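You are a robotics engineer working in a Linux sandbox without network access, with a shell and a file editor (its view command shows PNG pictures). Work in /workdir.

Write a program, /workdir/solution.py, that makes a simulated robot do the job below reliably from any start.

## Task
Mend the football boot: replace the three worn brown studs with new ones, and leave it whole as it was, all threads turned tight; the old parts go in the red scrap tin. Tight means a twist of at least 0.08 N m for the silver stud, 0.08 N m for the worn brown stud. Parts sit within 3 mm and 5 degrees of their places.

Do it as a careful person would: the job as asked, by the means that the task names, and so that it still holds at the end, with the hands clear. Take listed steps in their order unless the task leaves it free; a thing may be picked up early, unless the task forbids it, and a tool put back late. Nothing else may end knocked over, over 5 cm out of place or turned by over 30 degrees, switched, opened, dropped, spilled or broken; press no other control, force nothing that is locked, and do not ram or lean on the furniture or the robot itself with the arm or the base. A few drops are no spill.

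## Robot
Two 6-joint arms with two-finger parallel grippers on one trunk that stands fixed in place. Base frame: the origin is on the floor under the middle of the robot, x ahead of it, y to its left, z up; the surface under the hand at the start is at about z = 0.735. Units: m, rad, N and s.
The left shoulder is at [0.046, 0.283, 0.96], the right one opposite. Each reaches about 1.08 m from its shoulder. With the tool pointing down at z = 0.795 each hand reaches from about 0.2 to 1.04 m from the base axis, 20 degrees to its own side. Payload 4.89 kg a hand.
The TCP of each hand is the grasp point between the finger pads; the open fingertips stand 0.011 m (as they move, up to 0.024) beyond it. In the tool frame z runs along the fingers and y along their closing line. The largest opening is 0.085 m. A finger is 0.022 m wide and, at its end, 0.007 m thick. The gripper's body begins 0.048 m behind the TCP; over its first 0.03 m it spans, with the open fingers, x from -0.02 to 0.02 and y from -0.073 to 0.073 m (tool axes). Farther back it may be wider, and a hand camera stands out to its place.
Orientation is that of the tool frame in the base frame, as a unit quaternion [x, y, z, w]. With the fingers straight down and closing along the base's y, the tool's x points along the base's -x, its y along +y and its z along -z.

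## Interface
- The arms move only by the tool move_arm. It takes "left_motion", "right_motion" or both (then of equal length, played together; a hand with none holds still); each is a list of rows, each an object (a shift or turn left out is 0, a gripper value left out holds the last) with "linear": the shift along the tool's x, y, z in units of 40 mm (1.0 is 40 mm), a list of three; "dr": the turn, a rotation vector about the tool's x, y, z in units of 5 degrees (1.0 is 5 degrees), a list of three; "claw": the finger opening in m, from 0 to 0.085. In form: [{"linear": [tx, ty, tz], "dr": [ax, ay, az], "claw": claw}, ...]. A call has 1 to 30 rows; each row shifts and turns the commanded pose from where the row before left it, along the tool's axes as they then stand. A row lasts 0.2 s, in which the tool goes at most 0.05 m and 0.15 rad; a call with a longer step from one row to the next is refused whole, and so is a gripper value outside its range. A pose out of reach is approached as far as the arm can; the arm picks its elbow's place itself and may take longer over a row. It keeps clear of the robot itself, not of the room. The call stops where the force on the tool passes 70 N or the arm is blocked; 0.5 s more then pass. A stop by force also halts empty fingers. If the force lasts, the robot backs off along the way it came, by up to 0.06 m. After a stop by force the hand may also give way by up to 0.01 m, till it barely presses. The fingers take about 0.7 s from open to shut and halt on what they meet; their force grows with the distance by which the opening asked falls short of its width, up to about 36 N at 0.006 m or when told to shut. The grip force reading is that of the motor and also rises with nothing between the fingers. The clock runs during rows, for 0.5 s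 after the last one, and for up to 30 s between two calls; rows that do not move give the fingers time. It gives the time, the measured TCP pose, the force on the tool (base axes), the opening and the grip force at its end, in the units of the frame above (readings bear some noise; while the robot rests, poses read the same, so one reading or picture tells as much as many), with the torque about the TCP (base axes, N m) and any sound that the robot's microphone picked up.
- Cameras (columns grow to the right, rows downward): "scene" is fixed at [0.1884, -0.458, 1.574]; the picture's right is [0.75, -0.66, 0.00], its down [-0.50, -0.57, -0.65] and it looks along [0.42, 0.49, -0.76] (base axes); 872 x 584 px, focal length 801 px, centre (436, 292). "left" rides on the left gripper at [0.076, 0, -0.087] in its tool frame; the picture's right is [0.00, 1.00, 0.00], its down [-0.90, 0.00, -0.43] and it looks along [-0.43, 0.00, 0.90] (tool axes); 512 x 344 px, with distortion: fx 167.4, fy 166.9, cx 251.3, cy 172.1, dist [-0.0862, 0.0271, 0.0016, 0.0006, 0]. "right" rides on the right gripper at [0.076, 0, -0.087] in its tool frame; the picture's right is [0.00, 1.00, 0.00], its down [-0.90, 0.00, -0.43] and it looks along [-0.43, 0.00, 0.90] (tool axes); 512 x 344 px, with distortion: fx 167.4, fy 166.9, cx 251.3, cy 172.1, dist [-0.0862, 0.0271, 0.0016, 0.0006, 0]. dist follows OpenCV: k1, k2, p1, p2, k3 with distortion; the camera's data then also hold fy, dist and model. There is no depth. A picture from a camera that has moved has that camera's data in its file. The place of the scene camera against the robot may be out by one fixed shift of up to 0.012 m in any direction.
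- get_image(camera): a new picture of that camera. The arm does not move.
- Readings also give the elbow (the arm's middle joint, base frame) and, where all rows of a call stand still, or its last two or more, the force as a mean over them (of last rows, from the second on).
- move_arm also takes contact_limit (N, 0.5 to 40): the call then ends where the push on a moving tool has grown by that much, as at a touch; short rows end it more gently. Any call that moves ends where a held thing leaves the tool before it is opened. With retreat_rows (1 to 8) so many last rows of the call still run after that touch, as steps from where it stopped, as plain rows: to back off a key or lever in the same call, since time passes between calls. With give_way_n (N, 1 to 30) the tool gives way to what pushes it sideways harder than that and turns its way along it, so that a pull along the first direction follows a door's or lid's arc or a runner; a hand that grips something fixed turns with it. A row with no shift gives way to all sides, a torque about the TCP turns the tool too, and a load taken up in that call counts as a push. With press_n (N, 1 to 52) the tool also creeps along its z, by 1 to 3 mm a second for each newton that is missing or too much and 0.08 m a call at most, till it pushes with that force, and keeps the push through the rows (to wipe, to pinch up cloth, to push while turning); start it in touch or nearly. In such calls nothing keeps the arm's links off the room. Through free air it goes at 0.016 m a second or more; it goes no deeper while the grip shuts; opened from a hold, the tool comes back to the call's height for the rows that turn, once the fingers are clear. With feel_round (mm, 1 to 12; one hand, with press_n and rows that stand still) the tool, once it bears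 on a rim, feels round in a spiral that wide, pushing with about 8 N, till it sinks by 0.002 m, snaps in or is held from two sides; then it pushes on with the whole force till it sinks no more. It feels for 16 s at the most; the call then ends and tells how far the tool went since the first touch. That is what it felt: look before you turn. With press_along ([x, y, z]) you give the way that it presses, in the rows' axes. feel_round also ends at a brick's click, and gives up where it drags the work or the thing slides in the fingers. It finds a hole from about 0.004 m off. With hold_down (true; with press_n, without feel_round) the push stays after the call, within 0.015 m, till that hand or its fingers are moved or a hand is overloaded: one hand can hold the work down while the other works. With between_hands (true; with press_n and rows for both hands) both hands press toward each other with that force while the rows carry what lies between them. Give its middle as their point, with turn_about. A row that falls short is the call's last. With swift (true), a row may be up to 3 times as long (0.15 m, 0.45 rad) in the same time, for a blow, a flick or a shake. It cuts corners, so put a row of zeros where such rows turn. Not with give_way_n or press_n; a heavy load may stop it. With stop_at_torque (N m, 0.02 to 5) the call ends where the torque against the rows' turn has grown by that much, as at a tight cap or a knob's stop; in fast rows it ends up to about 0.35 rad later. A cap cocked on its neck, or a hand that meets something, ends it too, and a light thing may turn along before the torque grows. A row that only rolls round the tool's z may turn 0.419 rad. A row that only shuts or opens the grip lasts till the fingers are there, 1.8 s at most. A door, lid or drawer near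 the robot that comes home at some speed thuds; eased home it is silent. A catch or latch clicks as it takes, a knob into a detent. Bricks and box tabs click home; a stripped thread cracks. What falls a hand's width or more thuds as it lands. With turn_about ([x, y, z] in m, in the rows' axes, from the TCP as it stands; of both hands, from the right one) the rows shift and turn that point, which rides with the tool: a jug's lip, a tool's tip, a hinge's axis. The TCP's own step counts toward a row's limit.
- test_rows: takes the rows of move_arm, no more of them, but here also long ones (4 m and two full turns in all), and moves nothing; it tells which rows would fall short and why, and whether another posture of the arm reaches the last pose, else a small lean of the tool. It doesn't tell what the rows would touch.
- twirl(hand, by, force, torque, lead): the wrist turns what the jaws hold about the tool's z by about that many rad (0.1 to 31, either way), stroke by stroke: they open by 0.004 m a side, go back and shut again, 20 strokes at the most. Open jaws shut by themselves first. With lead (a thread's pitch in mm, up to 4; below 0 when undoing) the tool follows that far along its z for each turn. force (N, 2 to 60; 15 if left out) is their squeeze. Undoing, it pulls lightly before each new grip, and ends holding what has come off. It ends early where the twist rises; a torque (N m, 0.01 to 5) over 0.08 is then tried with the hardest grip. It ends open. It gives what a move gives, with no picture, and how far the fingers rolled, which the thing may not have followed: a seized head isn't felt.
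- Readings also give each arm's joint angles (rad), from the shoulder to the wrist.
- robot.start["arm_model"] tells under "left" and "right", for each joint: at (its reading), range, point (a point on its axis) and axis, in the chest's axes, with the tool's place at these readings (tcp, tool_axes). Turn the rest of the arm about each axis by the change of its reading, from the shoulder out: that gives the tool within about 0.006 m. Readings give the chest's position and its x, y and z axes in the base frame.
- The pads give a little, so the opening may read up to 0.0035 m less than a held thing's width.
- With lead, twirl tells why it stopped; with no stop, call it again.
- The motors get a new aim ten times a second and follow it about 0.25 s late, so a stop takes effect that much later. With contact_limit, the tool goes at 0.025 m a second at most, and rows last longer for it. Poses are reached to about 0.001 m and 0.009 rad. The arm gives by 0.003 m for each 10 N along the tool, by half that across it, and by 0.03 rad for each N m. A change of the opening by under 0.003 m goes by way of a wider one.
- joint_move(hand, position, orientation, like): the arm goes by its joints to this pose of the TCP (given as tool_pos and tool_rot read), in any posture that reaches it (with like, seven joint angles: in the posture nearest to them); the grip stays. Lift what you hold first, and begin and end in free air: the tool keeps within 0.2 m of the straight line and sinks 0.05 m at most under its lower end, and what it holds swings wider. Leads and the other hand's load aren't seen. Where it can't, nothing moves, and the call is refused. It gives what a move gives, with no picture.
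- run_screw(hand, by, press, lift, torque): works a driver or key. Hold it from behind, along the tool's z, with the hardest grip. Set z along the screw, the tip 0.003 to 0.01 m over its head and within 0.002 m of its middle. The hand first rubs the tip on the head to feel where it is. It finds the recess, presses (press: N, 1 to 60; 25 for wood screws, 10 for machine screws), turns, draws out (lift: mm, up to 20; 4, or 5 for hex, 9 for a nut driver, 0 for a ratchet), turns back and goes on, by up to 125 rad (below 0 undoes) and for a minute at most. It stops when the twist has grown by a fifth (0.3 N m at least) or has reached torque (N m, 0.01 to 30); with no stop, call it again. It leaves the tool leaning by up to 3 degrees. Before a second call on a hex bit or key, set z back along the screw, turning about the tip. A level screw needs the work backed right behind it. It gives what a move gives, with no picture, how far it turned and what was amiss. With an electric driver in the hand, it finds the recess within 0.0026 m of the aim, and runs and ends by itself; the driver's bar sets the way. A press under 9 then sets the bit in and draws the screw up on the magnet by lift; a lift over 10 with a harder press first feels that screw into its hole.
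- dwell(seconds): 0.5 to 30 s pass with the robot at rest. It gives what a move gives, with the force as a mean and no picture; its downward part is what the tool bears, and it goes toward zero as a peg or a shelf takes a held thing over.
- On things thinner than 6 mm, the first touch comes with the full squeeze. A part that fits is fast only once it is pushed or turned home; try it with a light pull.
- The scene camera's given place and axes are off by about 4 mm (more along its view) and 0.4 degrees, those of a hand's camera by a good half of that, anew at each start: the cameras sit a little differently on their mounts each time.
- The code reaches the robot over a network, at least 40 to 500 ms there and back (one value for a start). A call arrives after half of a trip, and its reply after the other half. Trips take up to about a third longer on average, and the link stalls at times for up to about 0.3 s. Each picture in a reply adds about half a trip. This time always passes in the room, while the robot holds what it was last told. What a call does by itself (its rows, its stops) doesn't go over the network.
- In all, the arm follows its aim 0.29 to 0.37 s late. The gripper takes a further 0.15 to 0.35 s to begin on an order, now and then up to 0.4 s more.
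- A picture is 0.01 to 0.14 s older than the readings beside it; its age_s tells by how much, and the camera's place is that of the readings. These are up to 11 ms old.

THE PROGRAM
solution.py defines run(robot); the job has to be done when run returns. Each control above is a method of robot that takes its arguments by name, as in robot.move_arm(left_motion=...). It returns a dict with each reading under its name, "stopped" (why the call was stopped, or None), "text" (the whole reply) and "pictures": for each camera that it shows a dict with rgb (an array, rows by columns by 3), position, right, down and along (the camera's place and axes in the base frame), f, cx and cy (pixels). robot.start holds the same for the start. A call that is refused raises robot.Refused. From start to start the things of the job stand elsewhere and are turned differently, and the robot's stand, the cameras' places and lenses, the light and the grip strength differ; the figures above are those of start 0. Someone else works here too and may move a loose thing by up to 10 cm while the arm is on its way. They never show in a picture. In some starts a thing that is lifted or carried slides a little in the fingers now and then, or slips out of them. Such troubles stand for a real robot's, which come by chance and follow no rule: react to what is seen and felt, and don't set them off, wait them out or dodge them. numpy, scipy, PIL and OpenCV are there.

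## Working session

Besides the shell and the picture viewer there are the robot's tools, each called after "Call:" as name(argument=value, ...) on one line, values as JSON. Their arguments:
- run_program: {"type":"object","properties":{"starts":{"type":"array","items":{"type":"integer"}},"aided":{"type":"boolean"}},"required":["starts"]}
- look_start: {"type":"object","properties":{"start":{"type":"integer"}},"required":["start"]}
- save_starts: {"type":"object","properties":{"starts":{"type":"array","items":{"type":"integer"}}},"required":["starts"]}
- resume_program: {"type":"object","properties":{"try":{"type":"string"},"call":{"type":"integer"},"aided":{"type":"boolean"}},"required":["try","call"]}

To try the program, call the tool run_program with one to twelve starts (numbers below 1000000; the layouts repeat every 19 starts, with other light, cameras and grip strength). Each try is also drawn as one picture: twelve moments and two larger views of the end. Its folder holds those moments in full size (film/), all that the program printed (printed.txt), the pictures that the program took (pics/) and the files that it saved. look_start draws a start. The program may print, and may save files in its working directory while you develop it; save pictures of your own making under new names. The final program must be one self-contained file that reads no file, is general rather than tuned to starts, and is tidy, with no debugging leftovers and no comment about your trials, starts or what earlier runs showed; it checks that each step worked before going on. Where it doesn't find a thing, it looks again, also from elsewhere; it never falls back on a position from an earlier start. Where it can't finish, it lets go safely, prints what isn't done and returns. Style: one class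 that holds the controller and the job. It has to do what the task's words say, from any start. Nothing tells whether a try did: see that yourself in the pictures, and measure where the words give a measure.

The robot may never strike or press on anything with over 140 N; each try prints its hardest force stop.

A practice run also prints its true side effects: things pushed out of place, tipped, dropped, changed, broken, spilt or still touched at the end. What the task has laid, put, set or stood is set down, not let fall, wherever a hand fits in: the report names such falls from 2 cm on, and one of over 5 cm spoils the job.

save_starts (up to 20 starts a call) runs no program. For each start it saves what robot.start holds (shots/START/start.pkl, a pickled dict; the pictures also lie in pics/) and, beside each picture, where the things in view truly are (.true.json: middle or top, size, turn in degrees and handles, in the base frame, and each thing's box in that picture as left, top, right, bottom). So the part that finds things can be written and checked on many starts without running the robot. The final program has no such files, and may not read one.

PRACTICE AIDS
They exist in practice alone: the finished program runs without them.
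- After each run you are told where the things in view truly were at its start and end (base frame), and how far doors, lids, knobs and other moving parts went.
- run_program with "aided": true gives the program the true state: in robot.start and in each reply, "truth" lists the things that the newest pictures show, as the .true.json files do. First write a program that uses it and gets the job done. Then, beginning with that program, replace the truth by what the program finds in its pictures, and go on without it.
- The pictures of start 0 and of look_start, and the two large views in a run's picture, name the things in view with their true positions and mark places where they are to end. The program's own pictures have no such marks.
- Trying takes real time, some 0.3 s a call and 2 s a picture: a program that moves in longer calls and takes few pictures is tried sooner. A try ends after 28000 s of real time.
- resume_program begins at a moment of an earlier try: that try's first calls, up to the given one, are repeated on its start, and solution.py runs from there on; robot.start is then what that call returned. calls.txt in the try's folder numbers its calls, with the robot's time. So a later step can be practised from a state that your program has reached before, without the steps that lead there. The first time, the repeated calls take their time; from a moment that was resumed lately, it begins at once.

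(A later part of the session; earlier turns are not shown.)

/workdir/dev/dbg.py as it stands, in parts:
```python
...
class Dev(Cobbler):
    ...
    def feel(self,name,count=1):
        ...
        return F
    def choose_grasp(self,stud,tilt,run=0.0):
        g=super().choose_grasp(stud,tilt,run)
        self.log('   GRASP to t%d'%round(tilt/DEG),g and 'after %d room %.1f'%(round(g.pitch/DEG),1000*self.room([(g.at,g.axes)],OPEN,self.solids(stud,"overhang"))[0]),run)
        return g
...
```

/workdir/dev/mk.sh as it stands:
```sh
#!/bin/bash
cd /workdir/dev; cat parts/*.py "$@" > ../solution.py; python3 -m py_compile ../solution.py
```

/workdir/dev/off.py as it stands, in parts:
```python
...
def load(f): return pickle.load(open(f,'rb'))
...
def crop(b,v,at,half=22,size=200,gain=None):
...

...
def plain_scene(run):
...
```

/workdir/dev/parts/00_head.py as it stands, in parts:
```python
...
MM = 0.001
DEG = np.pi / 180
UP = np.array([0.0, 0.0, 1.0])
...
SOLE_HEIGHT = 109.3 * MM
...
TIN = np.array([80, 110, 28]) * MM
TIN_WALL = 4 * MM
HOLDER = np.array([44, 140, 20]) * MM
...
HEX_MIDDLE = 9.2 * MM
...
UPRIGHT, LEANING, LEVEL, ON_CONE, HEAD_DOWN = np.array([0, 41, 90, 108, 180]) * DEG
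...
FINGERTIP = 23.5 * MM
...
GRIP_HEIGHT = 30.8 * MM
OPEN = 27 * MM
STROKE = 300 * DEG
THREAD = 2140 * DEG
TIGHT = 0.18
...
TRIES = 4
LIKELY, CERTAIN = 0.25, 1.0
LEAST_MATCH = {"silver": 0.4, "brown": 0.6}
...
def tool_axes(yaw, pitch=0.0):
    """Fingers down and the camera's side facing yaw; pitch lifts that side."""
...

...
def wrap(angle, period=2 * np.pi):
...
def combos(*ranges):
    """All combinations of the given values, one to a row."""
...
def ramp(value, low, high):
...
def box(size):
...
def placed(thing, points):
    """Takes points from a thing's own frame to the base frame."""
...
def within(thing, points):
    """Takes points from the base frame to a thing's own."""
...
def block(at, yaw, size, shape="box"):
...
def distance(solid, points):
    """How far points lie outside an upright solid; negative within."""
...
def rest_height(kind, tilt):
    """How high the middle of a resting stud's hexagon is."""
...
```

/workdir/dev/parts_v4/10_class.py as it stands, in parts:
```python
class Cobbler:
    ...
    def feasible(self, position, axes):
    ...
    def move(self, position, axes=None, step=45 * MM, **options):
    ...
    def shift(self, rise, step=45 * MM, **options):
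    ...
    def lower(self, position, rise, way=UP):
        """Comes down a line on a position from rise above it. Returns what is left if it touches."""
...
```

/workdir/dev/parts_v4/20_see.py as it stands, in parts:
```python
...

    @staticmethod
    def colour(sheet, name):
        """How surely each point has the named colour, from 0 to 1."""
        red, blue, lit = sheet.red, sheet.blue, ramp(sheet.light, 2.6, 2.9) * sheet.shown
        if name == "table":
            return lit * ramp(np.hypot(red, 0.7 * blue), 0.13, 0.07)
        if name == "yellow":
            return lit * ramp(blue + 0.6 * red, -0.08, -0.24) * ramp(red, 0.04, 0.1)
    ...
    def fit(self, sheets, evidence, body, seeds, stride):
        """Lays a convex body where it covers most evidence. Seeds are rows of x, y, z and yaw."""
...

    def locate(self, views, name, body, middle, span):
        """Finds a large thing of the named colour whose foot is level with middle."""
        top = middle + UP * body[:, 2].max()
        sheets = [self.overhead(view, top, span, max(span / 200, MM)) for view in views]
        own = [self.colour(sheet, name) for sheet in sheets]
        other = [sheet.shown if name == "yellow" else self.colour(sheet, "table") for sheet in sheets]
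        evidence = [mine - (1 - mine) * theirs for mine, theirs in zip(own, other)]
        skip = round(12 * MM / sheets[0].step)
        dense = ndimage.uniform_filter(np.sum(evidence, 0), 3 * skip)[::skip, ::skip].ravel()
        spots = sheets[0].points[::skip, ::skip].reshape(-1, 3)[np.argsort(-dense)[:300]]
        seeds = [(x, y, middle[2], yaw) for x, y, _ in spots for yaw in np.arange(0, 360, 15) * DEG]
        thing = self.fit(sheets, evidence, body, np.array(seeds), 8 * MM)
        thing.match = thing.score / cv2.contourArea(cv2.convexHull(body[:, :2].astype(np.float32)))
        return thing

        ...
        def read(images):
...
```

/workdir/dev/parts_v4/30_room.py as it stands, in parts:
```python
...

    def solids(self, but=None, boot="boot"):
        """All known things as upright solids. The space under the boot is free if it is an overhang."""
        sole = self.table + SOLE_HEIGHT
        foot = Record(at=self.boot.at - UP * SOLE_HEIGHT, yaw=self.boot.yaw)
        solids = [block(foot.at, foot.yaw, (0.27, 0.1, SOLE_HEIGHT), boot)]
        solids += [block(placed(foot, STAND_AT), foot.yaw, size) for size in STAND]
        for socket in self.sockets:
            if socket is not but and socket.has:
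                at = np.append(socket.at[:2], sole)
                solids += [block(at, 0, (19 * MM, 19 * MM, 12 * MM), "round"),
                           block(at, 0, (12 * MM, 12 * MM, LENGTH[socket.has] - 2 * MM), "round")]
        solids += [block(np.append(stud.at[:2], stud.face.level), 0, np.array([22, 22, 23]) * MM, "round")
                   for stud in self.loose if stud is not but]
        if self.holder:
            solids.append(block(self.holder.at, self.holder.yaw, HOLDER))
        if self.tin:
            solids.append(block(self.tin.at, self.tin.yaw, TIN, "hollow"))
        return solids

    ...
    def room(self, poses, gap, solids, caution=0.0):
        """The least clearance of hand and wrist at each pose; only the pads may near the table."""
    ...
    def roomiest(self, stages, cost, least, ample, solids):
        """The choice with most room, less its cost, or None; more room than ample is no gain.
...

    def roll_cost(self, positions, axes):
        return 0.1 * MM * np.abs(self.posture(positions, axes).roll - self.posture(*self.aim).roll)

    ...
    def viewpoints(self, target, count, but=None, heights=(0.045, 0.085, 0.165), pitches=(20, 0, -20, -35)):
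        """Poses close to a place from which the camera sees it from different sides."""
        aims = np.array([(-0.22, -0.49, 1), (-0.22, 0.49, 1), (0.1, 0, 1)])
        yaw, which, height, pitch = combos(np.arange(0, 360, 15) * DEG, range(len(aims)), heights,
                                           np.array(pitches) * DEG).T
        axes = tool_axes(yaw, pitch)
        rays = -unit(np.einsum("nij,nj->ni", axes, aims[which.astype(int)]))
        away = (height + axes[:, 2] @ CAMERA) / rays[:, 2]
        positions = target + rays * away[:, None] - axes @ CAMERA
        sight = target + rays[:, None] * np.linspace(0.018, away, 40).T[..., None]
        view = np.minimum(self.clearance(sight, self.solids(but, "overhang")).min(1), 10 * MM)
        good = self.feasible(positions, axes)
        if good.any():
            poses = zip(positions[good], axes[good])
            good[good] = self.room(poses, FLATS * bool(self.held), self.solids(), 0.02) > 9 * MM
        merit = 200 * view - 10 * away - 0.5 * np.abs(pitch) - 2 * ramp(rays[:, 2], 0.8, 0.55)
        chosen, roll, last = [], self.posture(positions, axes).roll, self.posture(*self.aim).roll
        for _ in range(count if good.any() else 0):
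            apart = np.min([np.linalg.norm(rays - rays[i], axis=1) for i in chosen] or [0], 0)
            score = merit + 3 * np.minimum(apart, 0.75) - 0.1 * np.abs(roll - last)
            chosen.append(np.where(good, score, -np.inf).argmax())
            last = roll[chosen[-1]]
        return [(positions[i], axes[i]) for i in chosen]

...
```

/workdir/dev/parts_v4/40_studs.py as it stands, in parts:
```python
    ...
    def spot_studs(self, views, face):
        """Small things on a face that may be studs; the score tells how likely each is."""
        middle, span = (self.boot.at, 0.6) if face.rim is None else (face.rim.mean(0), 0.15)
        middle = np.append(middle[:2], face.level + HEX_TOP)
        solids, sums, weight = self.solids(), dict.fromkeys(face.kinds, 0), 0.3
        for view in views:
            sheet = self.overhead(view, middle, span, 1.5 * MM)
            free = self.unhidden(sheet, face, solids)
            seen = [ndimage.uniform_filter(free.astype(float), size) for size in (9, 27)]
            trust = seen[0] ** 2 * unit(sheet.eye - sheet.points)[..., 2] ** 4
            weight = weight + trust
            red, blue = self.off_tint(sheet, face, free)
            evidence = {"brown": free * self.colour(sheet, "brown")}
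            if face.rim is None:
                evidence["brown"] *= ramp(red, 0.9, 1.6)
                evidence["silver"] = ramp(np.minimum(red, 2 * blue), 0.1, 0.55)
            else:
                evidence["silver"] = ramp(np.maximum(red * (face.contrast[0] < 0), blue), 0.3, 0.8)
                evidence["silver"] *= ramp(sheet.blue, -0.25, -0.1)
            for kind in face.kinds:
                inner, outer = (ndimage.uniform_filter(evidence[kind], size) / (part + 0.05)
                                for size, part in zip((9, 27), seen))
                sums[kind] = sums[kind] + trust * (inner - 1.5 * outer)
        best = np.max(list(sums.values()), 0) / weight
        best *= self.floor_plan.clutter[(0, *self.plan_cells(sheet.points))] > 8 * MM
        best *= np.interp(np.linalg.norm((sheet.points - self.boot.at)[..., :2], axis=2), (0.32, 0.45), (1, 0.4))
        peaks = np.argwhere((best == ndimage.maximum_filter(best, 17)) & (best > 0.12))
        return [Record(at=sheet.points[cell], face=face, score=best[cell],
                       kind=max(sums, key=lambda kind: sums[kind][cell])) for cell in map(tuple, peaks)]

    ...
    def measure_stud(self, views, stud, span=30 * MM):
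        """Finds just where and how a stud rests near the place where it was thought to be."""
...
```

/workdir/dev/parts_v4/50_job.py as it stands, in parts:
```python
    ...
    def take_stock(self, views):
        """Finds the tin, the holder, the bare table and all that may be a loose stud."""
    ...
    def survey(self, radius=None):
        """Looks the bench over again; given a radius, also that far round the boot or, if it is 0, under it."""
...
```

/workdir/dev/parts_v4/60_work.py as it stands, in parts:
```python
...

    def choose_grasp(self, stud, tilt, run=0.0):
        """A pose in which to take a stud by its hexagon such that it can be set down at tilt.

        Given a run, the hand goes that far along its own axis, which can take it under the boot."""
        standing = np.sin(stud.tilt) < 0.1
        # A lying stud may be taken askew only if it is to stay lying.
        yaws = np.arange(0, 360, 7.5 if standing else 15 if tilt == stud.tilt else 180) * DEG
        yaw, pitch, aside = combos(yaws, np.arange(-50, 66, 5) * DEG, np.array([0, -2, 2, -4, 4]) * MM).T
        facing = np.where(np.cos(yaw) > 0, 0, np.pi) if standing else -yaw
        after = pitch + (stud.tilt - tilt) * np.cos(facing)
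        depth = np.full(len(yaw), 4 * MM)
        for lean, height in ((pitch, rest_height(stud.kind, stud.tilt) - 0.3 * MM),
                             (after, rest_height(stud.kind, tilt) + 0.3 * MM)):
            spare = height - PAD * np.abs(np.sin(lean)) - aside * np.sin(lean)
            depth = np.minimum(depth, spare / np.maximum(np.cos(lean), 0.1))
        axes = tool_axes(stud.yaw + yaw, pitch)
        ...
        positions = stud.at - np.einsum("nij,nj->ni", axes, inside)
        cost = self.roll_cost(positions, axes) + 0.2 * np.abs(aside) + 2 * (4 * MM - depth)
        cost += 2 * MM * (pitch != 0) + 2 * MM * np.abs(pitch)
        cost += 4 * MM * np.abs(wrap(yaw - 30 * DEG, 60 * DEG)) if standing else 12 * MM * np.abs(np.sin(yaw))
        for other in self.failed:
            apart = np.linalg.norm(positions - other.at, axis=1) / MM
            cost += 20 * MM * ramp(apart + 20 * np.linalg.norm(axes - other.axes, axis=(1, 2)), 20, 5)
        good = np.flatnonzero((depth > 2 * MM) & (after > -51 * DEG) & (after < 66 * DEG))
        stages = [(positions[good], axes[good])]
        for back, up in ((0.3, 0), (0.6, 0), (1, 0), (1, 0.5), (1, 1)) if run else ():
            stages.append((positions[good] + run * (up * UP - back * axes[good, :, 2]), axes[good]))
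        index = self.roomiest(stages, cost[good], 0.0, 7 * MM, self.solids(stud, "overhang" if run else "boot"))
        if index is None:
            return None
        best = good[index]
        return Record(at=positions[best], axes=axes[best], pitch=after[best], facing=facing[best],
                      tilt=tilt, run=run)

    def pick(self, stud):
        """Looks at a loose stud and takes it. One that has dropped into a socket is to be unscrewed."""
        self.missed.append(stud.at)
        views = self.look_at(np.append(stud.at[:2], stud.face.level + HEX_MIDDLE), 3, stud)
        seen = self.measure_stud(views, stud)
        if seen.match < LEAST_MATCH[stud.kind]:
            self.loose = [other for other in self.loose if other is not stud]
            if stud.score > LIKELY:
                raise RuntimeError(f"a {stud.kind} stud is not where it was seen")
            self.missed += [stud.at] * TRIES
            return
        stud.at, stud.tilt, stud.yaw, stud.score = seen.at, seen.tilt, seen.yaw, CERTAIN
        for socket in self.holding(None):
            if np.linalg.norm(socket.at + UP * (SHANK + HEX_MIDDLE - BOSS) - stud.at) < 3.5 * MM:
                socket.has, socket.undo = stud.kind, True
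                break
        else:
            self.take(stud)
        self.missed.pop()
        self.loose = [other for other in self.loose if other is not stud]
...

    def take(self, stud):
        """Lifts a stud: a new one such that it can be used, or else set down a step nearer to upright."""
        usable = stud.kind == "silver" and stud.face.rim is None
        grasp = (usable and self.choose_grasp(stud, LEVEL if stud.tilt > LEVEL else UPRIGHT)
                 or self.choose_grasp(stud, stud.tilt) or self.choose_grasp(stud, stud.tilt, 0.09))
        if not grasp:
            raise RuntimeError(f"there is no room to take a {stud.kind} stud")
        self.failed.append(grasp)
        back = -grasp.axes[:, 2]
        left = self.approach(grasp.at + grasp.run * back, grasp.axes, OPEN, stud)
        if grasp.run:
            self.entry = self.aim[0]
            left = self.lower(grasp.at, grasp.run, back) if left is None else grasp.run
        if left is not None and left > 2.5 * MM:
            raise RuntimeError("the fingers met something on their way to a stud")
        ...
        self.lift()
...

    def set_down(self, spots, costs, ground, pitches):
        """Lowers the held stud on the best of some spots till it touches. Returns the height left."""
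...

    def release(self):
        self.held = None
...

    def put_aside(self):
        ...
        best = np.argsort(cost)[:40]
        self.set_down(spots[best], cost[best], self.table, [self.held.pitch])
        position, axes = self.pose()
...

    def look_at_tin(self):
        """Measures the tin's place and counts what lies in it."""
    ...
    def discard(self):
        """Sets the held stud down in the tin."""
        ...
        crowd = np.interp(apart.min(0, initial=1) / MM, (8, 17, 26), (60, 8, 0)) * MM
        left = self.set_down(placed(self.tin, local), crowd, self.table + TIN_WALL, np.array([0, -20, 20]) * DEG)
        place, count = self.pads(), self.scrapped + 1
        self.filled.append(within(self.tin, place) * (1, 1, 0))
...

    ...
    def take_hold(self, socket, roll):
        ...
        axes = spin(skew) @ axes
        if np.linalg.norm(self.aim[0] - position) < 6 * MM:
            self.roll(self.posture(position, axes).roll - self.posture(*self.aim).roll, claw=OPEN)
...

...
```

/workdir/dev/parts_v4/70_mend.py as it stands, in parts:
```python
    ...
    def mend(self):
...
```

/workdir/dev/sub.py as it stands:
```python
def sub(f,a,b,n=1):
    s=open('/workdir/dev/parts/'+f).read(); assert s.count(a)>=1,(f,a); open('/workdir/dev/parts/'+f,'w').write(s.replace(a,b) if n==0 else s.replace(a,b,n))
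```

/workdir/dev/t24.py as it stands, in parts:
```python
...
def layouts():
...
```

View /workdir/dev/m.png

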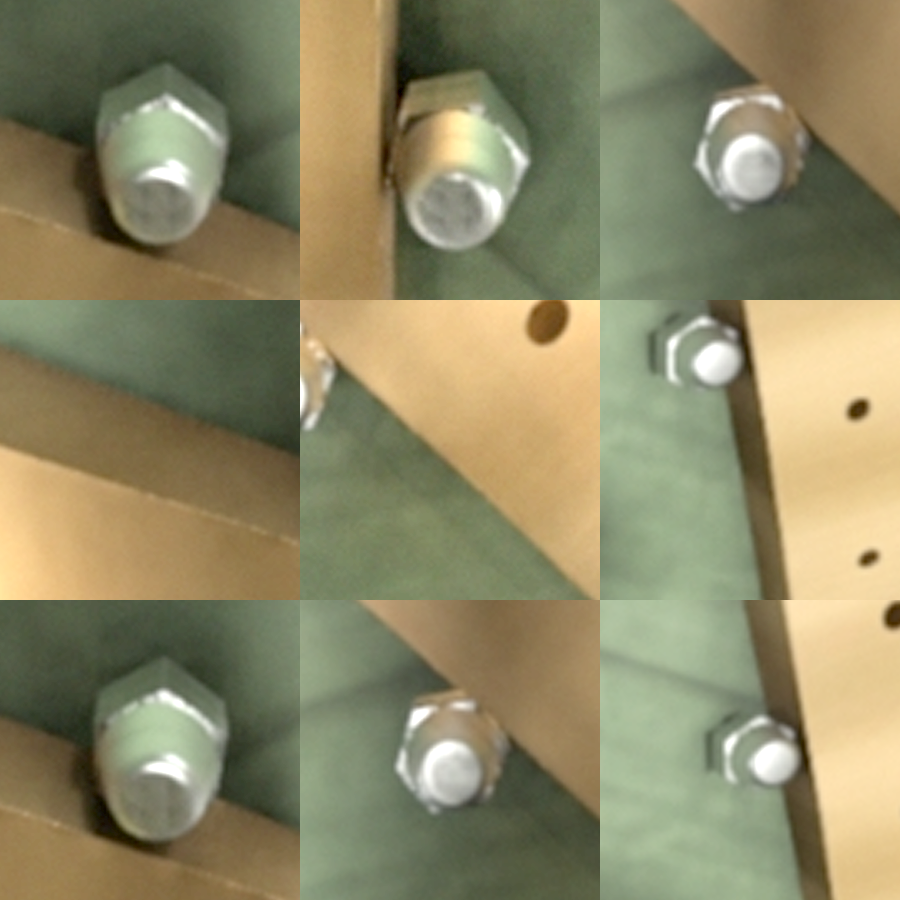

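```bash
cd /workdir/dev; cat > t38.py <<'E'
from off import *
for run in sys.argv[1:]:
    b,V,N,get=plain_scene(run)
    P={n:np.array(json.load(open('/workdir/runs/%s/pics/%03d_right.json'%(run,n)))['position']) for n in N}
    ref=[P[n] for n in N[1:5]]
    S=[N[i:i+4] for i in range(5,len(N)-3) if all(min(np.linalg.norm(P[m]-r) for r in ref)<0.01 for m in N[i:i+4])]
    print(run,'holder',b.holder.at*1000,len(S))
    for s in b.sockets: s.has='silver'
    for ns in S[:3]:
        W=[get(n) for n in ns]; b.loose=[]; b.take_stock(W)
        print(ns,b.holder.at*1000,[(s.kind,(s.at*1000).round().tolist(),round(float(s.score),2),(within(b.holder,s.at)*1000).round().tolist()) for s in b.loose])
E
python3 t38.py 024_start207 024_start211 024_start202
```

```text
024_start207 holder [778.65 142.18 735.  ] 8
[476, 478, 480, 482] [778.4  143.18 735.  ] [('silver', [469.0, -105.0, 748.0], 0.24, [-253.0, 306.0, 13.0]), ('silver', [655.0, 35.0, 748.0], 0.35, [-110.0, 122.0, 13.0]), ('silver', [883.0, -28.0, 748.0], 0.38, [-170.0, -107.0, 13.0])]
[497, 499, 501, 503] [778.4  143.05 735.  ] [('silver', [468.0, -103.0, 748.0], 0.24, [-251.0, 307.0, 13.0]), ('silver', [654.0, 35.0, 748.0], 0.34, [-110.0, 123.0, 13.0]), ('silver', [883.0, -28.0, 748.0], 0.35, [-170.0, -107.0, 13.0])]
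[518, 520, 522, 524] [778.28 143.05 735.  ] [('silver', [469.0, -103.0, 748.0], 0.24, [-244.0, 311.0, 13.0]), ('silver', [654.0, 35.0, 748.0], 0.37, [-107.0, 126.0, 13.0]), ('silver', [883.0, -28.0, 748.0], 0.34, [-172.0, -103.0, 13.0])]
024_start211 holder [577.99 145.89 735.  ] 4
[437, 439, 441, 443] [578.37 145.39 735.  ] [('silver', [506.0, -25.0, 748.0], 0.38, [-170.0, 74.0, 13.0]), ('silver', [689.0, -18.0, 748.0], 0.4, [-164.0, -109.0, 13.0]), ('silver', [693.0, -90.0, 748.0], 0.42, [-236.0, -113.0, 13.0])]
[458, 460, 462, 464] [577.99 145.76 735.  ] [('silver', [506.0, -25.0, 748.0], 0.38, [-171.0, 72.0, 13.0]), ('silver', [689.0, -19.0, 748.0], 0.4, [-165.0, -111.0, 13.0]), ('silver', [692.0, -90.0, 748.0], 0.41, [-236.0, -114.0, 13.0])]
[479, 481, 483, 485] [578.12 145.14 735.  ] [('silver', [506.0, -25.0, 748.0], 0.34, [-171.0, 72.0, 13.0]), ('silver', [687.0, -19.0, 748.0], 0.39, [-164.0, -110.0, 13.0]), ('silver', [692.0, -90.0, 748.0], 0.43, [-235.0, -114.0, 13.0])]
024_start202 holder [758.19 126.01 735.  ] 23
[489, 491, 493, 495] [758.32 125.88 735.  ] [('silver', [758.0, 166.0, 748.0], 0.43, [-32.0, 23.0, 13.0]), ('brown', [768.0, -266.0, 748.0], 0.16, [321.0, -226.0, 13.0]), ('silver', [909.0, -67.0, 748.0], 0.42, [245.0, 6.0, 13.0])]
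[508, 510, 512, 514] [758.57 126.01 735.  ] [('silver', [758.0, 166.0, 748.0], 0.42, [-32.0, 23.0, 13.0]), ('brown', [768.0, -266.0, 748.0], 0.16, [321.0, -227.0, 13.0]), ('silver', [909.0, -67.0, 748.0], 0.41, [245.0, 6.0, 13.0])]
[529, 531, 533, 535] [758.44 125.88 735.  ] [('silver', [758.0, 166.0, 748.0], 0.43, [32.0, -23.0, 13.0]), ('brown', [768.0, -268.0, 748.0], 0.15, [-322.0, 227.0, 13.0]), ('silver', [909.0, -68.0, 748.0], 0.44, [-246.0, -5.0, 13.0])]
```

```bash
cd /workdir/dev; cat > t38.py <<'E'
from off import *
rows=[]
for run,full in (('024_start207',0),('024_start211',0),('024_start202',1)):
    b,V,N,get=plain_scene(run)
    P={n:np.array(json.load(open('/workdir/runs/%s/pics/%03d_right.json'%(run,n)))['position']) for n in N}
    ref=[P[n] for n in N[1:5]]
    S=[N[i:i+4] for i in range(5,len(N)-3) if all(min(np.linalg.norm(P[m]-r) for r in ref)<0.01 for m in N[i:i+4])]
    for s in b.sockets: s.has='silver' if s.has=='silver' else None
    for ns in S[:2]:
        W=[get(n) for n in ns]; b.loose=[]; b.take_stock(W)
        L=[s for s in b.loose if s.at[2]>0.8]
        print(ns,[(s.kind,round(float(s.score),2),(within(b.boot,s.at)*1000).round().tolist()) for s in L])
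    s=max([s for s in L if s.kind=='brown'],key=lambda s:s.score)
    rows.append(np.hstack([crop(b,v,s.at-UP*0.01,25,250) for v in W]))
cv2.imwrite('m.png',np.vstack(rows))
E
python3 t38.py
```

```text
[476, 478, 480, 482] [('brown', 0.27, [83.0, -22.0, 13.0])]
[497, 499, 501, 503] [('brown', 0.27, [83.0, -22.0, 13.0])]
[437, 439, 441, 443] [('brown', 0.24, [82.0, -22.0, 13.0]), ('brown', 0.2, [-99.0, -22.0, 13.0])]
[458, 460, 462, 464] [('brown', 0.25, [82.0, -22.0, 13.0]), ('brown', 0.2, [-99.0, -22.0, 13.0])]
[489, 491, 493, 495] [('brown', 0.25, [83.0, -22.0, 13.0]), ('silver', 0.46, [-99.0, -23.0, 13.0])]
[508, 510, 512, 514] [('brown', 0.25, [81.0, -22.0, 13.0]), ('silver', 0.46, [-99.0, -21.0, 13.0])]
```

View /workdir/dev/m.png

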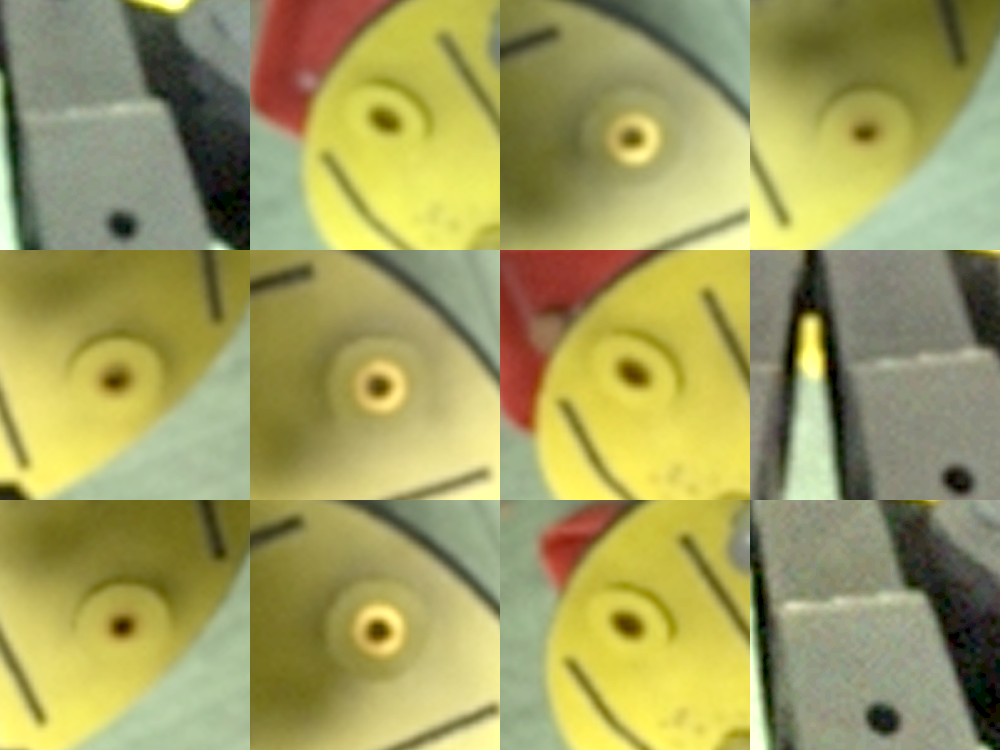

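```bash
cd /workdir/dev; python3 - <<'E'
from sub import sub
sub('20_see.py','''    def locate(self, views, name, body, middle, span):
        """Finds a large thing of the named colour whose foot is level with middle."""''','''    def locate(self, views, name, body, middle, span, yaw=None):
        """Finds a large thing of the named colour whose foot is level with middle; given a yaw, close to there."""''')
sub('20_see.py','''        skip = round(12 * MM / sheets[0].step)
''','''        if yaw is not None:
            return self.fit(sheets, evidence, body, np.append(middle, yaw)[None], 2 * MM)
        skip = round(12 * MM / sheets[0].step)
''')
sub('20_see.py','''seeds = [(x, y, middle[2], yaw) for x, y, _ in spots for yaw in np.arange(0, 360, 15) * DEG]''','''seeds = [(x, y, middle[2], turn) for x, y, _ in spots for turn in np.arange(0, 360, 15) * DEG]''')
sub('40_studs.py','''            else:
                evidence["silver"] = ramp(np.maximum(red''','''            else:
                # The brass of an empty socket is brownish too.
                evidence["brown"] *= 0.6
                evidence["silver"] = ramp(np.maximum(red''')
sub('60_work.py','''    def choose_grasp(self, stud, tilt, run=0.0):''','''    def choose_grasp(self, stud, tilt, run, least):''')
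sub('60_work.py','''np.array([0, -2, 2, -4, 4]) * MM).T''','''np.arange(-6, 7, 2) * MM).T''')
sub('60_work.py','''cost[good], 0.0, 7 * MM,''','''cost[good], least, 7 * MM,''')
sub('60_work.py','''        seen = self.measure_stud(views, stud)
        if seen.match < LEAST_MATCH[stud.kind]:
            self.loose = [other for other in self.loose if other is not stud]
            if stud.score > LIKELY:
                raise RuntimeError(f"a {stud.kind} stud is not where it was seen")
            self.missed += [stud.at] * TRIES
            return
''','''        self.measure_neighbours(views, stud)
        seen = self.measure_stud(views, stud)
        if seen.match < LEAST_MATCH[stud.kind]:
            self.loose = [other for other in self.loose if other is not stud]
            self.missed += [stud.at] * (1 if stud.score > LIKELY else TRIES)
            if stud.score > LIKELY:
                raise RuntimeError(f"a {stud.kind} stud is not where it was seen")
            return
''')
sub('60_work.py','''    def take(self, stud):''','''    def measure_neighbours(self, views, stud):
        """Close views of a stud also tell better where the holder or the tin beside it stands."""
        for thing, name, size in ((self.holder, "wood", HOLDER), (self.tin, "red", TIN)):
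            if thing and distance(block(thing.at, thing.yaw, size), stud.at) < 35 * MM:
                seen = self.locate(views, name, box(size), thing.at, 0.12, thing.yaw)
                if np.linalg.norm(seen.at - thing.at) < 8 * MM:
                    thing.at, thing.yaw = seen.at, seen.yaw

    def take(self, stud):''')
sub('60_work.py','''        grasp = (usable and self.choose_grasp(stud, LEVEL if stud.tilt > LEVEL else UPRIGHT)
                 or self.choose_grasp(stud, stud.tilt) or self.choose_grasp(stud, stud.tilt, 0.09))
        if not grasp:
''','''        ways = [(LEVEL if stud.tilt > LEVEL else UPRIGHT, 0.0)] * usable + [(stud.tilt, 0.0), (stud.tilt, 0.09)]
        # Where no grasp has room, one that seems just too tight is tried by feel.
        grasps = (self.choose_grasp(stud, *way, least) for least in (0.0, -3 * MM) for way in dict.fromkeys(ways))
        grasp = next(filter(None, grasps), None)
        if not grasp:
''')
E
sed -i 's/def choose_grasp(self,stud,tilt,run=0.0):/def choose_grasp(self,stud,tilt,run,least):/; s/super().choose_grasp(stud,tilt,run)/super().choose_grasp(stud,tilt,run,least)/; s/self.solids(stud,"overhang"))\[0\]),run)/self.solids(stud,"overhang"))[0]),run,least)/' dbg.py
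cat > t37.py <<'E'
from off import *
b,V,N,get=plain_scene('024_start202')
st=min(b.loose,key=lambda s:np.linalg.norm(s.at[:2]-(0.758,0.164)))
for fix in (0,1):
  for ns in ((479,483,485),(517,522,524),(576,580,582)):
    b.loose=[st]; W=[get(n) for n in ns]
    if fix: b.measure_neighbours(W,st)
    f=b.measure_stud(W,st); print(f.at*1000,f.tilt/DEG,f.yaw/DEG,f.match,'in holder',within(b.holder,f.at)*1000,b.holder.at*1000)
    s=Record(at=f.at,tilt=f.tilt,yaw=f.yaw,kind='silver',face=st.face); b.loose=[s]; t=time.time()
    g=b.choose_grasp(s,0,0,0.); print(g and (g.pitch/DEG,(s.at-g.at)@g.axes*1000,1000*b.room([(g.at,g.axes)],OPEN,b.solids(s))[0]),time.time()-t)
E
python3 t37.py; sed -n 1,40p t22.py
```

```text
[758.17 162.51 744.2 ] 0.0 52.5 0.79615474 in holder [-29.3   21.77   9.2 ] [758.19 126.01 735.  ]
(np.float64(0.0), array([-6. , -0. , 19.5]), np.float64(1.8913929415820923)) 3.6403048038482666
[759.37 162.51 744.2 ] 0.0 52.5 0.79157454 in holder [-28.58  22.73   9.2 ] [758.19 126.01 735.  ]
(np.float64(0.0), array([-6. , -0. , 19.5]), np.float64(1.1750758843176758)) 3.9876596927642822
[758.77 162.51 744.2 ] 0.0 52.5 0.8105525 in holder [-28.94  22.25   9.2 ] [758.19 126.01 735.  ]
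(np.float64(0.0), array([-6. , -0. , 19.5]), np.float64(1.5332344129499151)) 3.0263845920562744
[758.17 162.51 744.2 ] 0.0 52.5 0.784577 in holder [-30.33  24.53   9.2 ] [757.57 123.51 735.  ]
(np.float64(0.0), array([-6. , -0. , 19.5]), np.float64(3.0481506203992037)) 2.9133360385894775
[759.37 162.51 744.2 ] 0.0 52.5 0.7829996 in holder [-30.55  26.09   9.2 ] [757.32 122.38 735.  ]
(np.float64(0.0), array([-6. , -0. , 19.5]), np.float64(3.518747066338337)) 2.346264600753784
[759.37 162.51 744.2 ] 0.0 52.5 0.80142635 in holder [-30.14  24.77   9.2 ] [758.32 123.51 735.  ]
(np.float64(0.0), array([-6. , -0. , 19.5]), np.float64(2.957323078331669)) 2.5820934772491455
from off import *
def stock(run,ns,wn):
    b,V=scene(run,ns); world(b,load('../runs/%s/p%03d.pkl'%(run,wn))); b.take_stock(V)
    print(run,ns[0],[(s.kind[0],(s.at*1000).round().astype(int).tolist(),round(float(s.score),2)) for s in b.loose]); return b,V
stock('020_start99',[35,36,37,38],38); stock('020_start99',range(39,51),50)
stock('020_start111',[35,36,37,38],38); stock('020_start111',range(53,65),64)
b,V=scene('020_start111',[39,40,41]); st=Record(at=np.array([0.59,-0.066,0.77]),kind='silver',face=b.faces()[2]); print(b.measure_stud(V,st))
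# mounted silver studs as stand-ins for loose ones on the sole
for run in ('020_start100','020_start95','020_start96','020_start102'):
    b,V=scene(run,range(1,6)); world(b,load('../runs/%s/p006.pkl'%run)); b.take_stock(V); keep=b.sockets
    print(run,[(s.kind[0],round(float(s.score),2)) for s in b.loose if s.face.rim is not None],end=' ')
    b.sockets=[]; b.loose=[]; print([(s.kind[0],round(float(s.score),2)) for s in b.spot_studs(V,b.faces()[1])])
```

```bash
cd /workdir/dev; python3 - <<'E'
from sub import sub
sub('60_work.py','''        if np.linalg.norm(self.aim[0] - position) < 6 * MM:''','''        if (np.abs(self.aim[0] - position) < np.array([2.5, 2.5, 6]) * MM).all():''')
E
cat > t40.py <<'E'
from t24 import *
L=[]
for n,b in layouts():
    b.robot=None; L.append((n,{k:v for k,v in b.__dict__.items()}))
    print(n,'boot',(b.boot.at[:2]*1000).round(),'tin',(within(b.boot,b.tin.at)[:2]*1000).round(),round(wrap(b.tin.yaw-b.boot.yaw,np.pi)/DEG),'holder',(within(b.boot,b.holder.at)[:2]*1000).round(),round(wrap(b.holder.yaw-b.boot.yaw,np.pi)/DEG),
      'studs',[((within(b.boot,s.at)[:2]*1000).round().astype(int).tolist()) for s in b.loose if s.score>0.25])
pickle.dump(L,open('layouts.pkl','wb'))
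E
time python3 t40.py
```

```text
0 boot [578. -51.] tin [216.  -0.] 0 holder [-193.   -0.] 0 studs [[-105, -59], [-156, 21], [112, 92]]
1 boot [ 628. -100.] tin [  37. -102.] 53 holder [-193.    1.] 1 studs [[-118, -140], [-239, -77], [-145, 28], [-98, -22]]
2 boot [579. -49.] tin [170.  -9.] 75 holder [-194.   -0.] 1 studs [[-85, -90], [-30, 109], [40, 116], [-97, -21]]
3 boot [ 778. -151.] tin [217.  -0.] 0 holder [-194.    0.] 1 studs [[-15, -133], [-89, -112], [63, -99]]
4 boot [678. -49.] tin [158.   7.] 19 holder [-194.   -1.] 1 studs [[-211, -83], [-182, 93], [67, 111], [-97, -21]]
5 boot [ 677. -100.] tin [152. -88.] -16 holder [-218.  -66.] -7 studs [[-185, -186], [-249, 20], [-25, 101], [-98, -21]]
6 boot [ 677. -100.] tin [166.  28.] 33 holder [-195.   -1.] 0 studs [[-53, -143], [-43, -77], [-232, -49], [-97, -21]]
7 boot [ 628. -100.] tin [  59. -114.] -57 holder [-194.    0.] 1 studs [[-45, -132], [-63, -91], [-254, -21]]
8 boot [577. -50.] tin [215.   0.] -2 holder [-195.   -1.] 0 studs [[-15, -78], [-262, -22], [-68, 85]]
9 boot [578. -49.] tin [216.   0.] 1 holder [-194.    0.] 1 studs [[34, -99], [-228, -73], [-93, 83], [-98, -21]]
10 boot [578. -51.] tin [215.  -0.] -2 holder [-193.    1.] 1 studs [[-150, -61], [-210, 112]]
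12 boot [827. -51.] tin [160.  17.] -16 holder [-176.  -70.] 37 studs [[35, -106], [-216, -71], [16, 80], [-97, -21]]
13 boot [728. -50.] tin [  74. -109.] 43 holder [-194.   -0.] 1 studs [[-274, -89], [-144, -57], [90, 113]]
14 boot [727. -50.] tin [166.  -2.] -37 holder [-195.    0.] 0 studs [[12, -117], [66, -86], [-147, 65]]
15 boot [ 678. -150.] tin [142.   2.] -54 holder [-195.   -1.] 0 studs [[30, -93], [-135, 79], [-278, 100], [-97, -21]]
16 boot [ 578. -250.] tin [ 72. -96.] -67 holder [-195.    0.] 0 studs [[-154, 20], [-247, 36], [-247, 96]]
17 boot [777. -50.] tin [157.  -3.] 35 holder [-193.   -0.] 0 studs [[-85, -125], [-150, -36], [-23, 105], [-97, -21]]
18 boot [ 628. -101.] tin [157.  23.] 3 holder [-194.    1.] -1 studs [[-246, -10], [-57, 102], [32, 121], [-98, -21]]
real	2m35.177s
user	2m32.465s
sys	0m11.903s
```

```bash
cd /workdir/dev; cat >> off.py <<'E'

def stored(which):
    for n,d in load('/workdir/dev/layouts.pkl'):
        if n in which:
            b=Cobbler.__new__(Cobbler); b.__dict__.update(d); yield n,b
E
cat > t41.py <<'E'
from off import *
for n,b in stored([int(sys.argv[1])]):
  b.loose=[]
  for u,v in ((140,0),(130,0),(120,0),(110,0),(130,30),(120,-35),(90,-65),(50,-70),(50,70),(90,65)):
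    row=[]
    for yaw in (0,45,90):
        p=placed(b.boot,(u*MM,v*MM,0)); p[2]=b.table; b.tin=Record(at=p,yaw=b.boot.yaw+yaw*DEG); b.filled=[]; out=[]
        def approach(p,A,*a):
            p=p+UP*12*MM; b.state.update(right_tool_pos=p,right_tool_rot=Rotation.from_matrix(A).as_quat()); out.append('%.0f'%(1000*b.room([(p,A)],OPEN,b.solids())[0])); return 12*MM
        b.approach=approach; b.look_at_tin=b.release=lambda:0
        for i in range(3):
            b.held=Record(kind='brown',at=UP*(GRIP_HEIGHT-HEX_MIDDLE),tilt=UPRIGHT,pitch=0.,ready=False)
            try: b.discard()
            except RuntimeError: out.append('-'); break
        row.append(','.join(out))
    print(n,u,v,row,flush=True)
E
export OMP_NUM_THREADS=1; time (python3 t41.py 0 > o41a.txt & python3 t41.py 12 > o41b.txt; wait); cat o41a.txt o41b.txt
```

```text
Still running in the background as job /tmp/bash_jobs.1000/3c6636f4d2ba (pid 7049).
```

```bash
cd /workdir/dev; cat o41a.txt o41b.txt
```

```text
0 140 0 ['4,4,3', '8,3,3', '8,4,2']
0 130 0 ['-', '8,4,8', '7,5,7']
0 120 0 ['-', '3,2,3', '3,3,3']
0 110 0 ['-', '-', '-']
0 130 30 ['3,3,4', '4,6,3', '6,4,2']
0 120 -35 ['8,5,5', '7,7,4', '5,4,5']
0 90 -65 ['8,8,6', '7,7,3', '10,11,8']
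0 50 -70 ['8,5,4', '9,4,2', '11,10,10']
12 140 0 ['4,4,3', '8,3,3', '8,4,2']
12 130 0 ['-', '8,4,8', '7,5,7']
12 120 0 ['-', '3,2,3', '3,3,3']
12 110 0 ['-', '-', '-']
12 130 30 ['3,3,4', '4,6,3', '8,4,4']
12 120 -35 ['8,5,5', '7,7,4', '5,4,5']
12 90 -65 ['8,8,6', '7,7,3', '10,11,8']
12 50 -70 ['8,5,4', '9,4,2', '11,10,10']
```

```bash
kill -- -$(cat /tmp/bash_jobs.1000/3c6636f4d2ba/pid) 2>/dev/null; cd /workdir/dev; python3 - <<'E'
from sub import sub
sub('00_head.py','''OPEN = 27 * MM
''','''OPEN = 27 * MM
RUN = 90 * MM
''')
open('parts/10_class.py','a').write('''
    def enter(self, position, axes, run, claw=None, but=None):
        """Approaches a pose, but goes the last run of the way along the tool's own axis."""
        left = self.approach(position - run * axes[:, 2], axes, claw, but)
        if not run:
            return left
        self.entry = self.aim[0]
        return self.lower(position, run, -axes[:, 2]) if left is None else run
''')
sub('30_room.py','''    def solids(self, but=None, boot="boot"):
        """All known things as upright solids. The space under the boot is free if it is an overhang."""''','''    def solids(self, but=None, overhang=False):
        """All known things as upright solids. The space under the boot is free if it is an overhang."""''')
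sub('30_room.py','''(0.27, 0.1, SOLE_HEIGHT), boot)]''','''(0.27, 0.1, SOLE_HEIGHT), "overhang" if overhang else "boot")]''')
sub('30_room.py','''self.solids(but, "overhang")''','''self.solids(but, overhang=True)''')
sub('30_room.py','''    def roll_cost(self''','''    @staticmethod
    def way_in(positions, axes, run):
        """The stages of entering poses with a run, from the last to the first."""
        steps = [(0, 0)] + [(0.3, 0), (0.6, 0), (1, 0), (1, 0.5), (1, 1)] * (run > 0)
        return [(positions + run * (up * UP - back * axes[..., 2]), axes) for back, up in steps]

    def roll_cost(self''')
sub('60_work.py','''        stages = [(positions[good], axes[good])]
        for back, up in ((0.3, 0), (0.6, 0), (1, 0), (1, 0.5), (1, 1)) if run else ():
            stages.append((positions[good] + run * (up * UP - back * axes[good, :, 2]), axes[good]))
        index = self.roomiest(stages, cost[good], least, 7 * MM, self.solids(stud, "overhang" if run else "boot"))
''','''        stages = self.way_in(positions[good], axes[good], run)
        index = self.roomiest(stages, cost[good], least, 7 * MM, self.solids(stud, overhang=run > 0))
''')
sub('60_work.py','(stud.tilt, 0.09)]','(stud.tilt, RUN)]')
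sub('60_work.py','''        back = -grasp.axes[:, 2]
        left = self.approach(grasp.at + grasp.run * back, grasp.axes, OPEN, stud)
        if grasp.run:
            self.entry = self.aim[0]
            left = self.lower(grasp.at, grasp.run, back) if left is None else grasp.run
''','''        left = self.enter(grasp.at, grasp.axes, grasp.run, OPEN, stud)
''')
s=open('parts/60_work.py').read()
a=s.index('    def set_down('); b=s.index('    def release(')
s=s[:a]+'''    def choose_spot(self, spots, costs, ground, pitches, run=0.0):
        """A pose in which the held stud rests on one of some spots, or None if there is no room."""
        which, yaw, pitch = combos(range(len(spots)), np.arange(0, 360, 15) * DEG, pitches).T
        which = which.astype(int)
        axes = tool_axes(yaw, pitch)
        middles = spots[which] * (1, 1, 0) + UP * (ground + rest_height(self.held.kind, self.held.tilt))
        positions = middles - axes @ self.held.at
        cost = self.roll_cost(positions, axes) + costs[which] + 8 * MM * np.abs(pitch)
        stages = self.way_in(positions, axes, run)
        if self.held.kind == "silver" and self.held.tilt == LEVEL:
            # It must lie such that there is room for the grasp that stands it up.
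            for skew in (-15 * DEG, 15 * DEG):
                again = tool_axes(yaw + self.held.facing + skew, LEVEL - 115 * DEG)
                stages.append((middles - again[..., 2] * (FINGERTIP - 2 * MM), again))
        index = self.roomiest(stages, cost, 2 * MM, 12 * MM, self.solids(overhang=run > 0))
        return None if index is None else Record(at=positions[index], axes=axes[index], run=run)

    def set_down(self, spot):
        """Lowers the held stud on a spot till it touches. Returns how much sooner than expected it does."""
        if not spot:
            raise RuntimeError("there is no room to set a stud down")
        onward = spot.axes[:, 2] if spot.run else -UP
        left = self.enter(spot.at + onward * 12 * MM, spot.axes, spot.run)
        if left is None:
            raise RuntimeError("the stud found no ground where it was to be set down")
        return left - 12 * MM

'''+s[b:]
open('parts/60_work.py','w').write(s)
sub('60_work.py','self.set_down(spots[best], cost[best], self.table, [self.held.pitch])','self.set_down(self.choose_spot(spots[best], cost[best], self.table, [self.held.pitch]))')
sub('60_work.py','''        left = self.set_down(placed(self.tin, local), crowd, self.table + TIN_WALL, np.array([0, -20, 20]) * DEG)
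''','''        floor = placed(self.tin, local), crowd, self.table + TIN_WALL
        left = self.set_down(self.choose_spot(*floor, np.array([0, -20, 20]) * DEG)
                             or self.choose_spot(*floor, np.array([-40, -25, 25, 40]) * DEG, RUN))
''')
E
sed -i 's/self.solids(stud,"overhang")/self.solids(stud,True)/' dbg.py
cat > t41.py <<'E'
from off import *
for n,b in stored([int(sys.argv[1])]):
  b.loose=[]
  for u,v,yaw in eval(sys.argv[2]):
        p=placed(b.boot,(u*MM,v*MM,0)); p[2]=b.table; b.tin=Record(at=p,yaw=b.boot.yaw+yaw*DEG); b.filled=[]; out=[]; t=time.time()
        def enter(p,A,run):
            p=p+12*MM*(-A[:,2] if run else UP); b.state.update(right_tool_pos=p,right_tool_rot=Rotation.from_matrix(A).as_quat()); out.append('%.0f/%d/%s'%(1000*b.room([(p,A)],OPEN,b.solids(None,True))[0],np.degrees(np.arccos(min(1,-A[2,2]))),'R' if run else '')); return 12*MM
        b.enter=enter; b.look_at_tin=b.release=lambda:0
        for i in range(3):
            b.held=Record(kind='brown',at=UP*(GRIP_HEIGHT-HEX_MIDDLE),tilt=UPRIGHT,pitch=0.,ready=False)
            try: b.discard()
            except RuntimeError: out.append('-'); break
        print(n,u,v,yaw,out,'%.0fs'%(time.time()-t),flush=True)
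E
export OMP_NUM_THREADS=1; time (timeout 500 python3 t41.py 0 '[(130,0,0),(120,0,0),(110,0,0),(100,0,0)]' > o41a.txt & timeout 500 python3 t41.py 0 '[(110,0,45),(110,0,90),(95,0,45),(95,0,90)]' > o41b.txt; wait); cat o41a.txt o41b.txt
```

```text
0 130 0 0 ['15/24/R', '5/24/R', '5/39/R'] 48s
0 120 0 0 ['13/39/R', '9/24/R', '9/24/R'] 64s
0 110 0 0 ['10/39/R', '5/24/R', '5/24/R'] 77s
0 100 0 0 ['6/39/R', '5/39/R', '2/40/R'] 81s
0 110 0 45 ['8/24/R', '6/39/R', '2/39/R'] 76s
0 110 0 90 ['8/24/R', '8/39/R', '5/39/R'] 94s
0 95 0 45 ['8/39/R', '4/24/R', '3/40/R'] 88s
0 95 0 90 ['8/39/R', '4/24/R', '6/39/R'] 66s
real	5m27.672s
user	8m57.336s
sys	0m56.323s
```

```bash
cd /workdir/dev; cat > x7.py <<'E'
import builtins
def sorted(x,**k):
    r=builtins.sorted(x,**k)
    return r[::-1] if isinstance(x,dict) and 'left' in x else r
E
cat > x8.py <<'E'
class Push(Dev):
    def begin(s):
        super().begin()
        for goal in (0.125,0.105):
            s.look_at_tin()
            c=within(s.boot,s.tin.at); corners=within(s.boot,placed(s.tin,box(TIN))); 
            d=wrap(s.tin.yaw-s.boot.yaw,np.pi); ext=min(0.04/max(abs(np.cos(d)),1e-3),0.055/max(abs(np.sin(d)),1e-3))
            p=placed(s.boot,(c[0]+ext+0.03,c[1],0)); p[2]=s.table+FINGERTIP+0.006
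            A=tool_axes(s.boot.yaw)
            if not s.feasible(p,A): A=tool_axes(s.boot.yaw+np.pi)
            s.approach(p,A,0.0)
            q=placed(s.boot,(max(goal+ext+0.012,0.158),c[1],0)); q[2]=p[2]
            s.move(q,step=4*MM,contact_limit=8); s.move(p); s.shift(0.12)
        s.survey(); print('TIN',within(s.boot,s.tin.at)*1000)
def run(robot):
    pickle.dump(dict(robot.start),open('start.pkl','wb'))
    b=Push(robot); b.mend()
E
./mk.sh dbg.py x7.py
```

```text
(no output)
```

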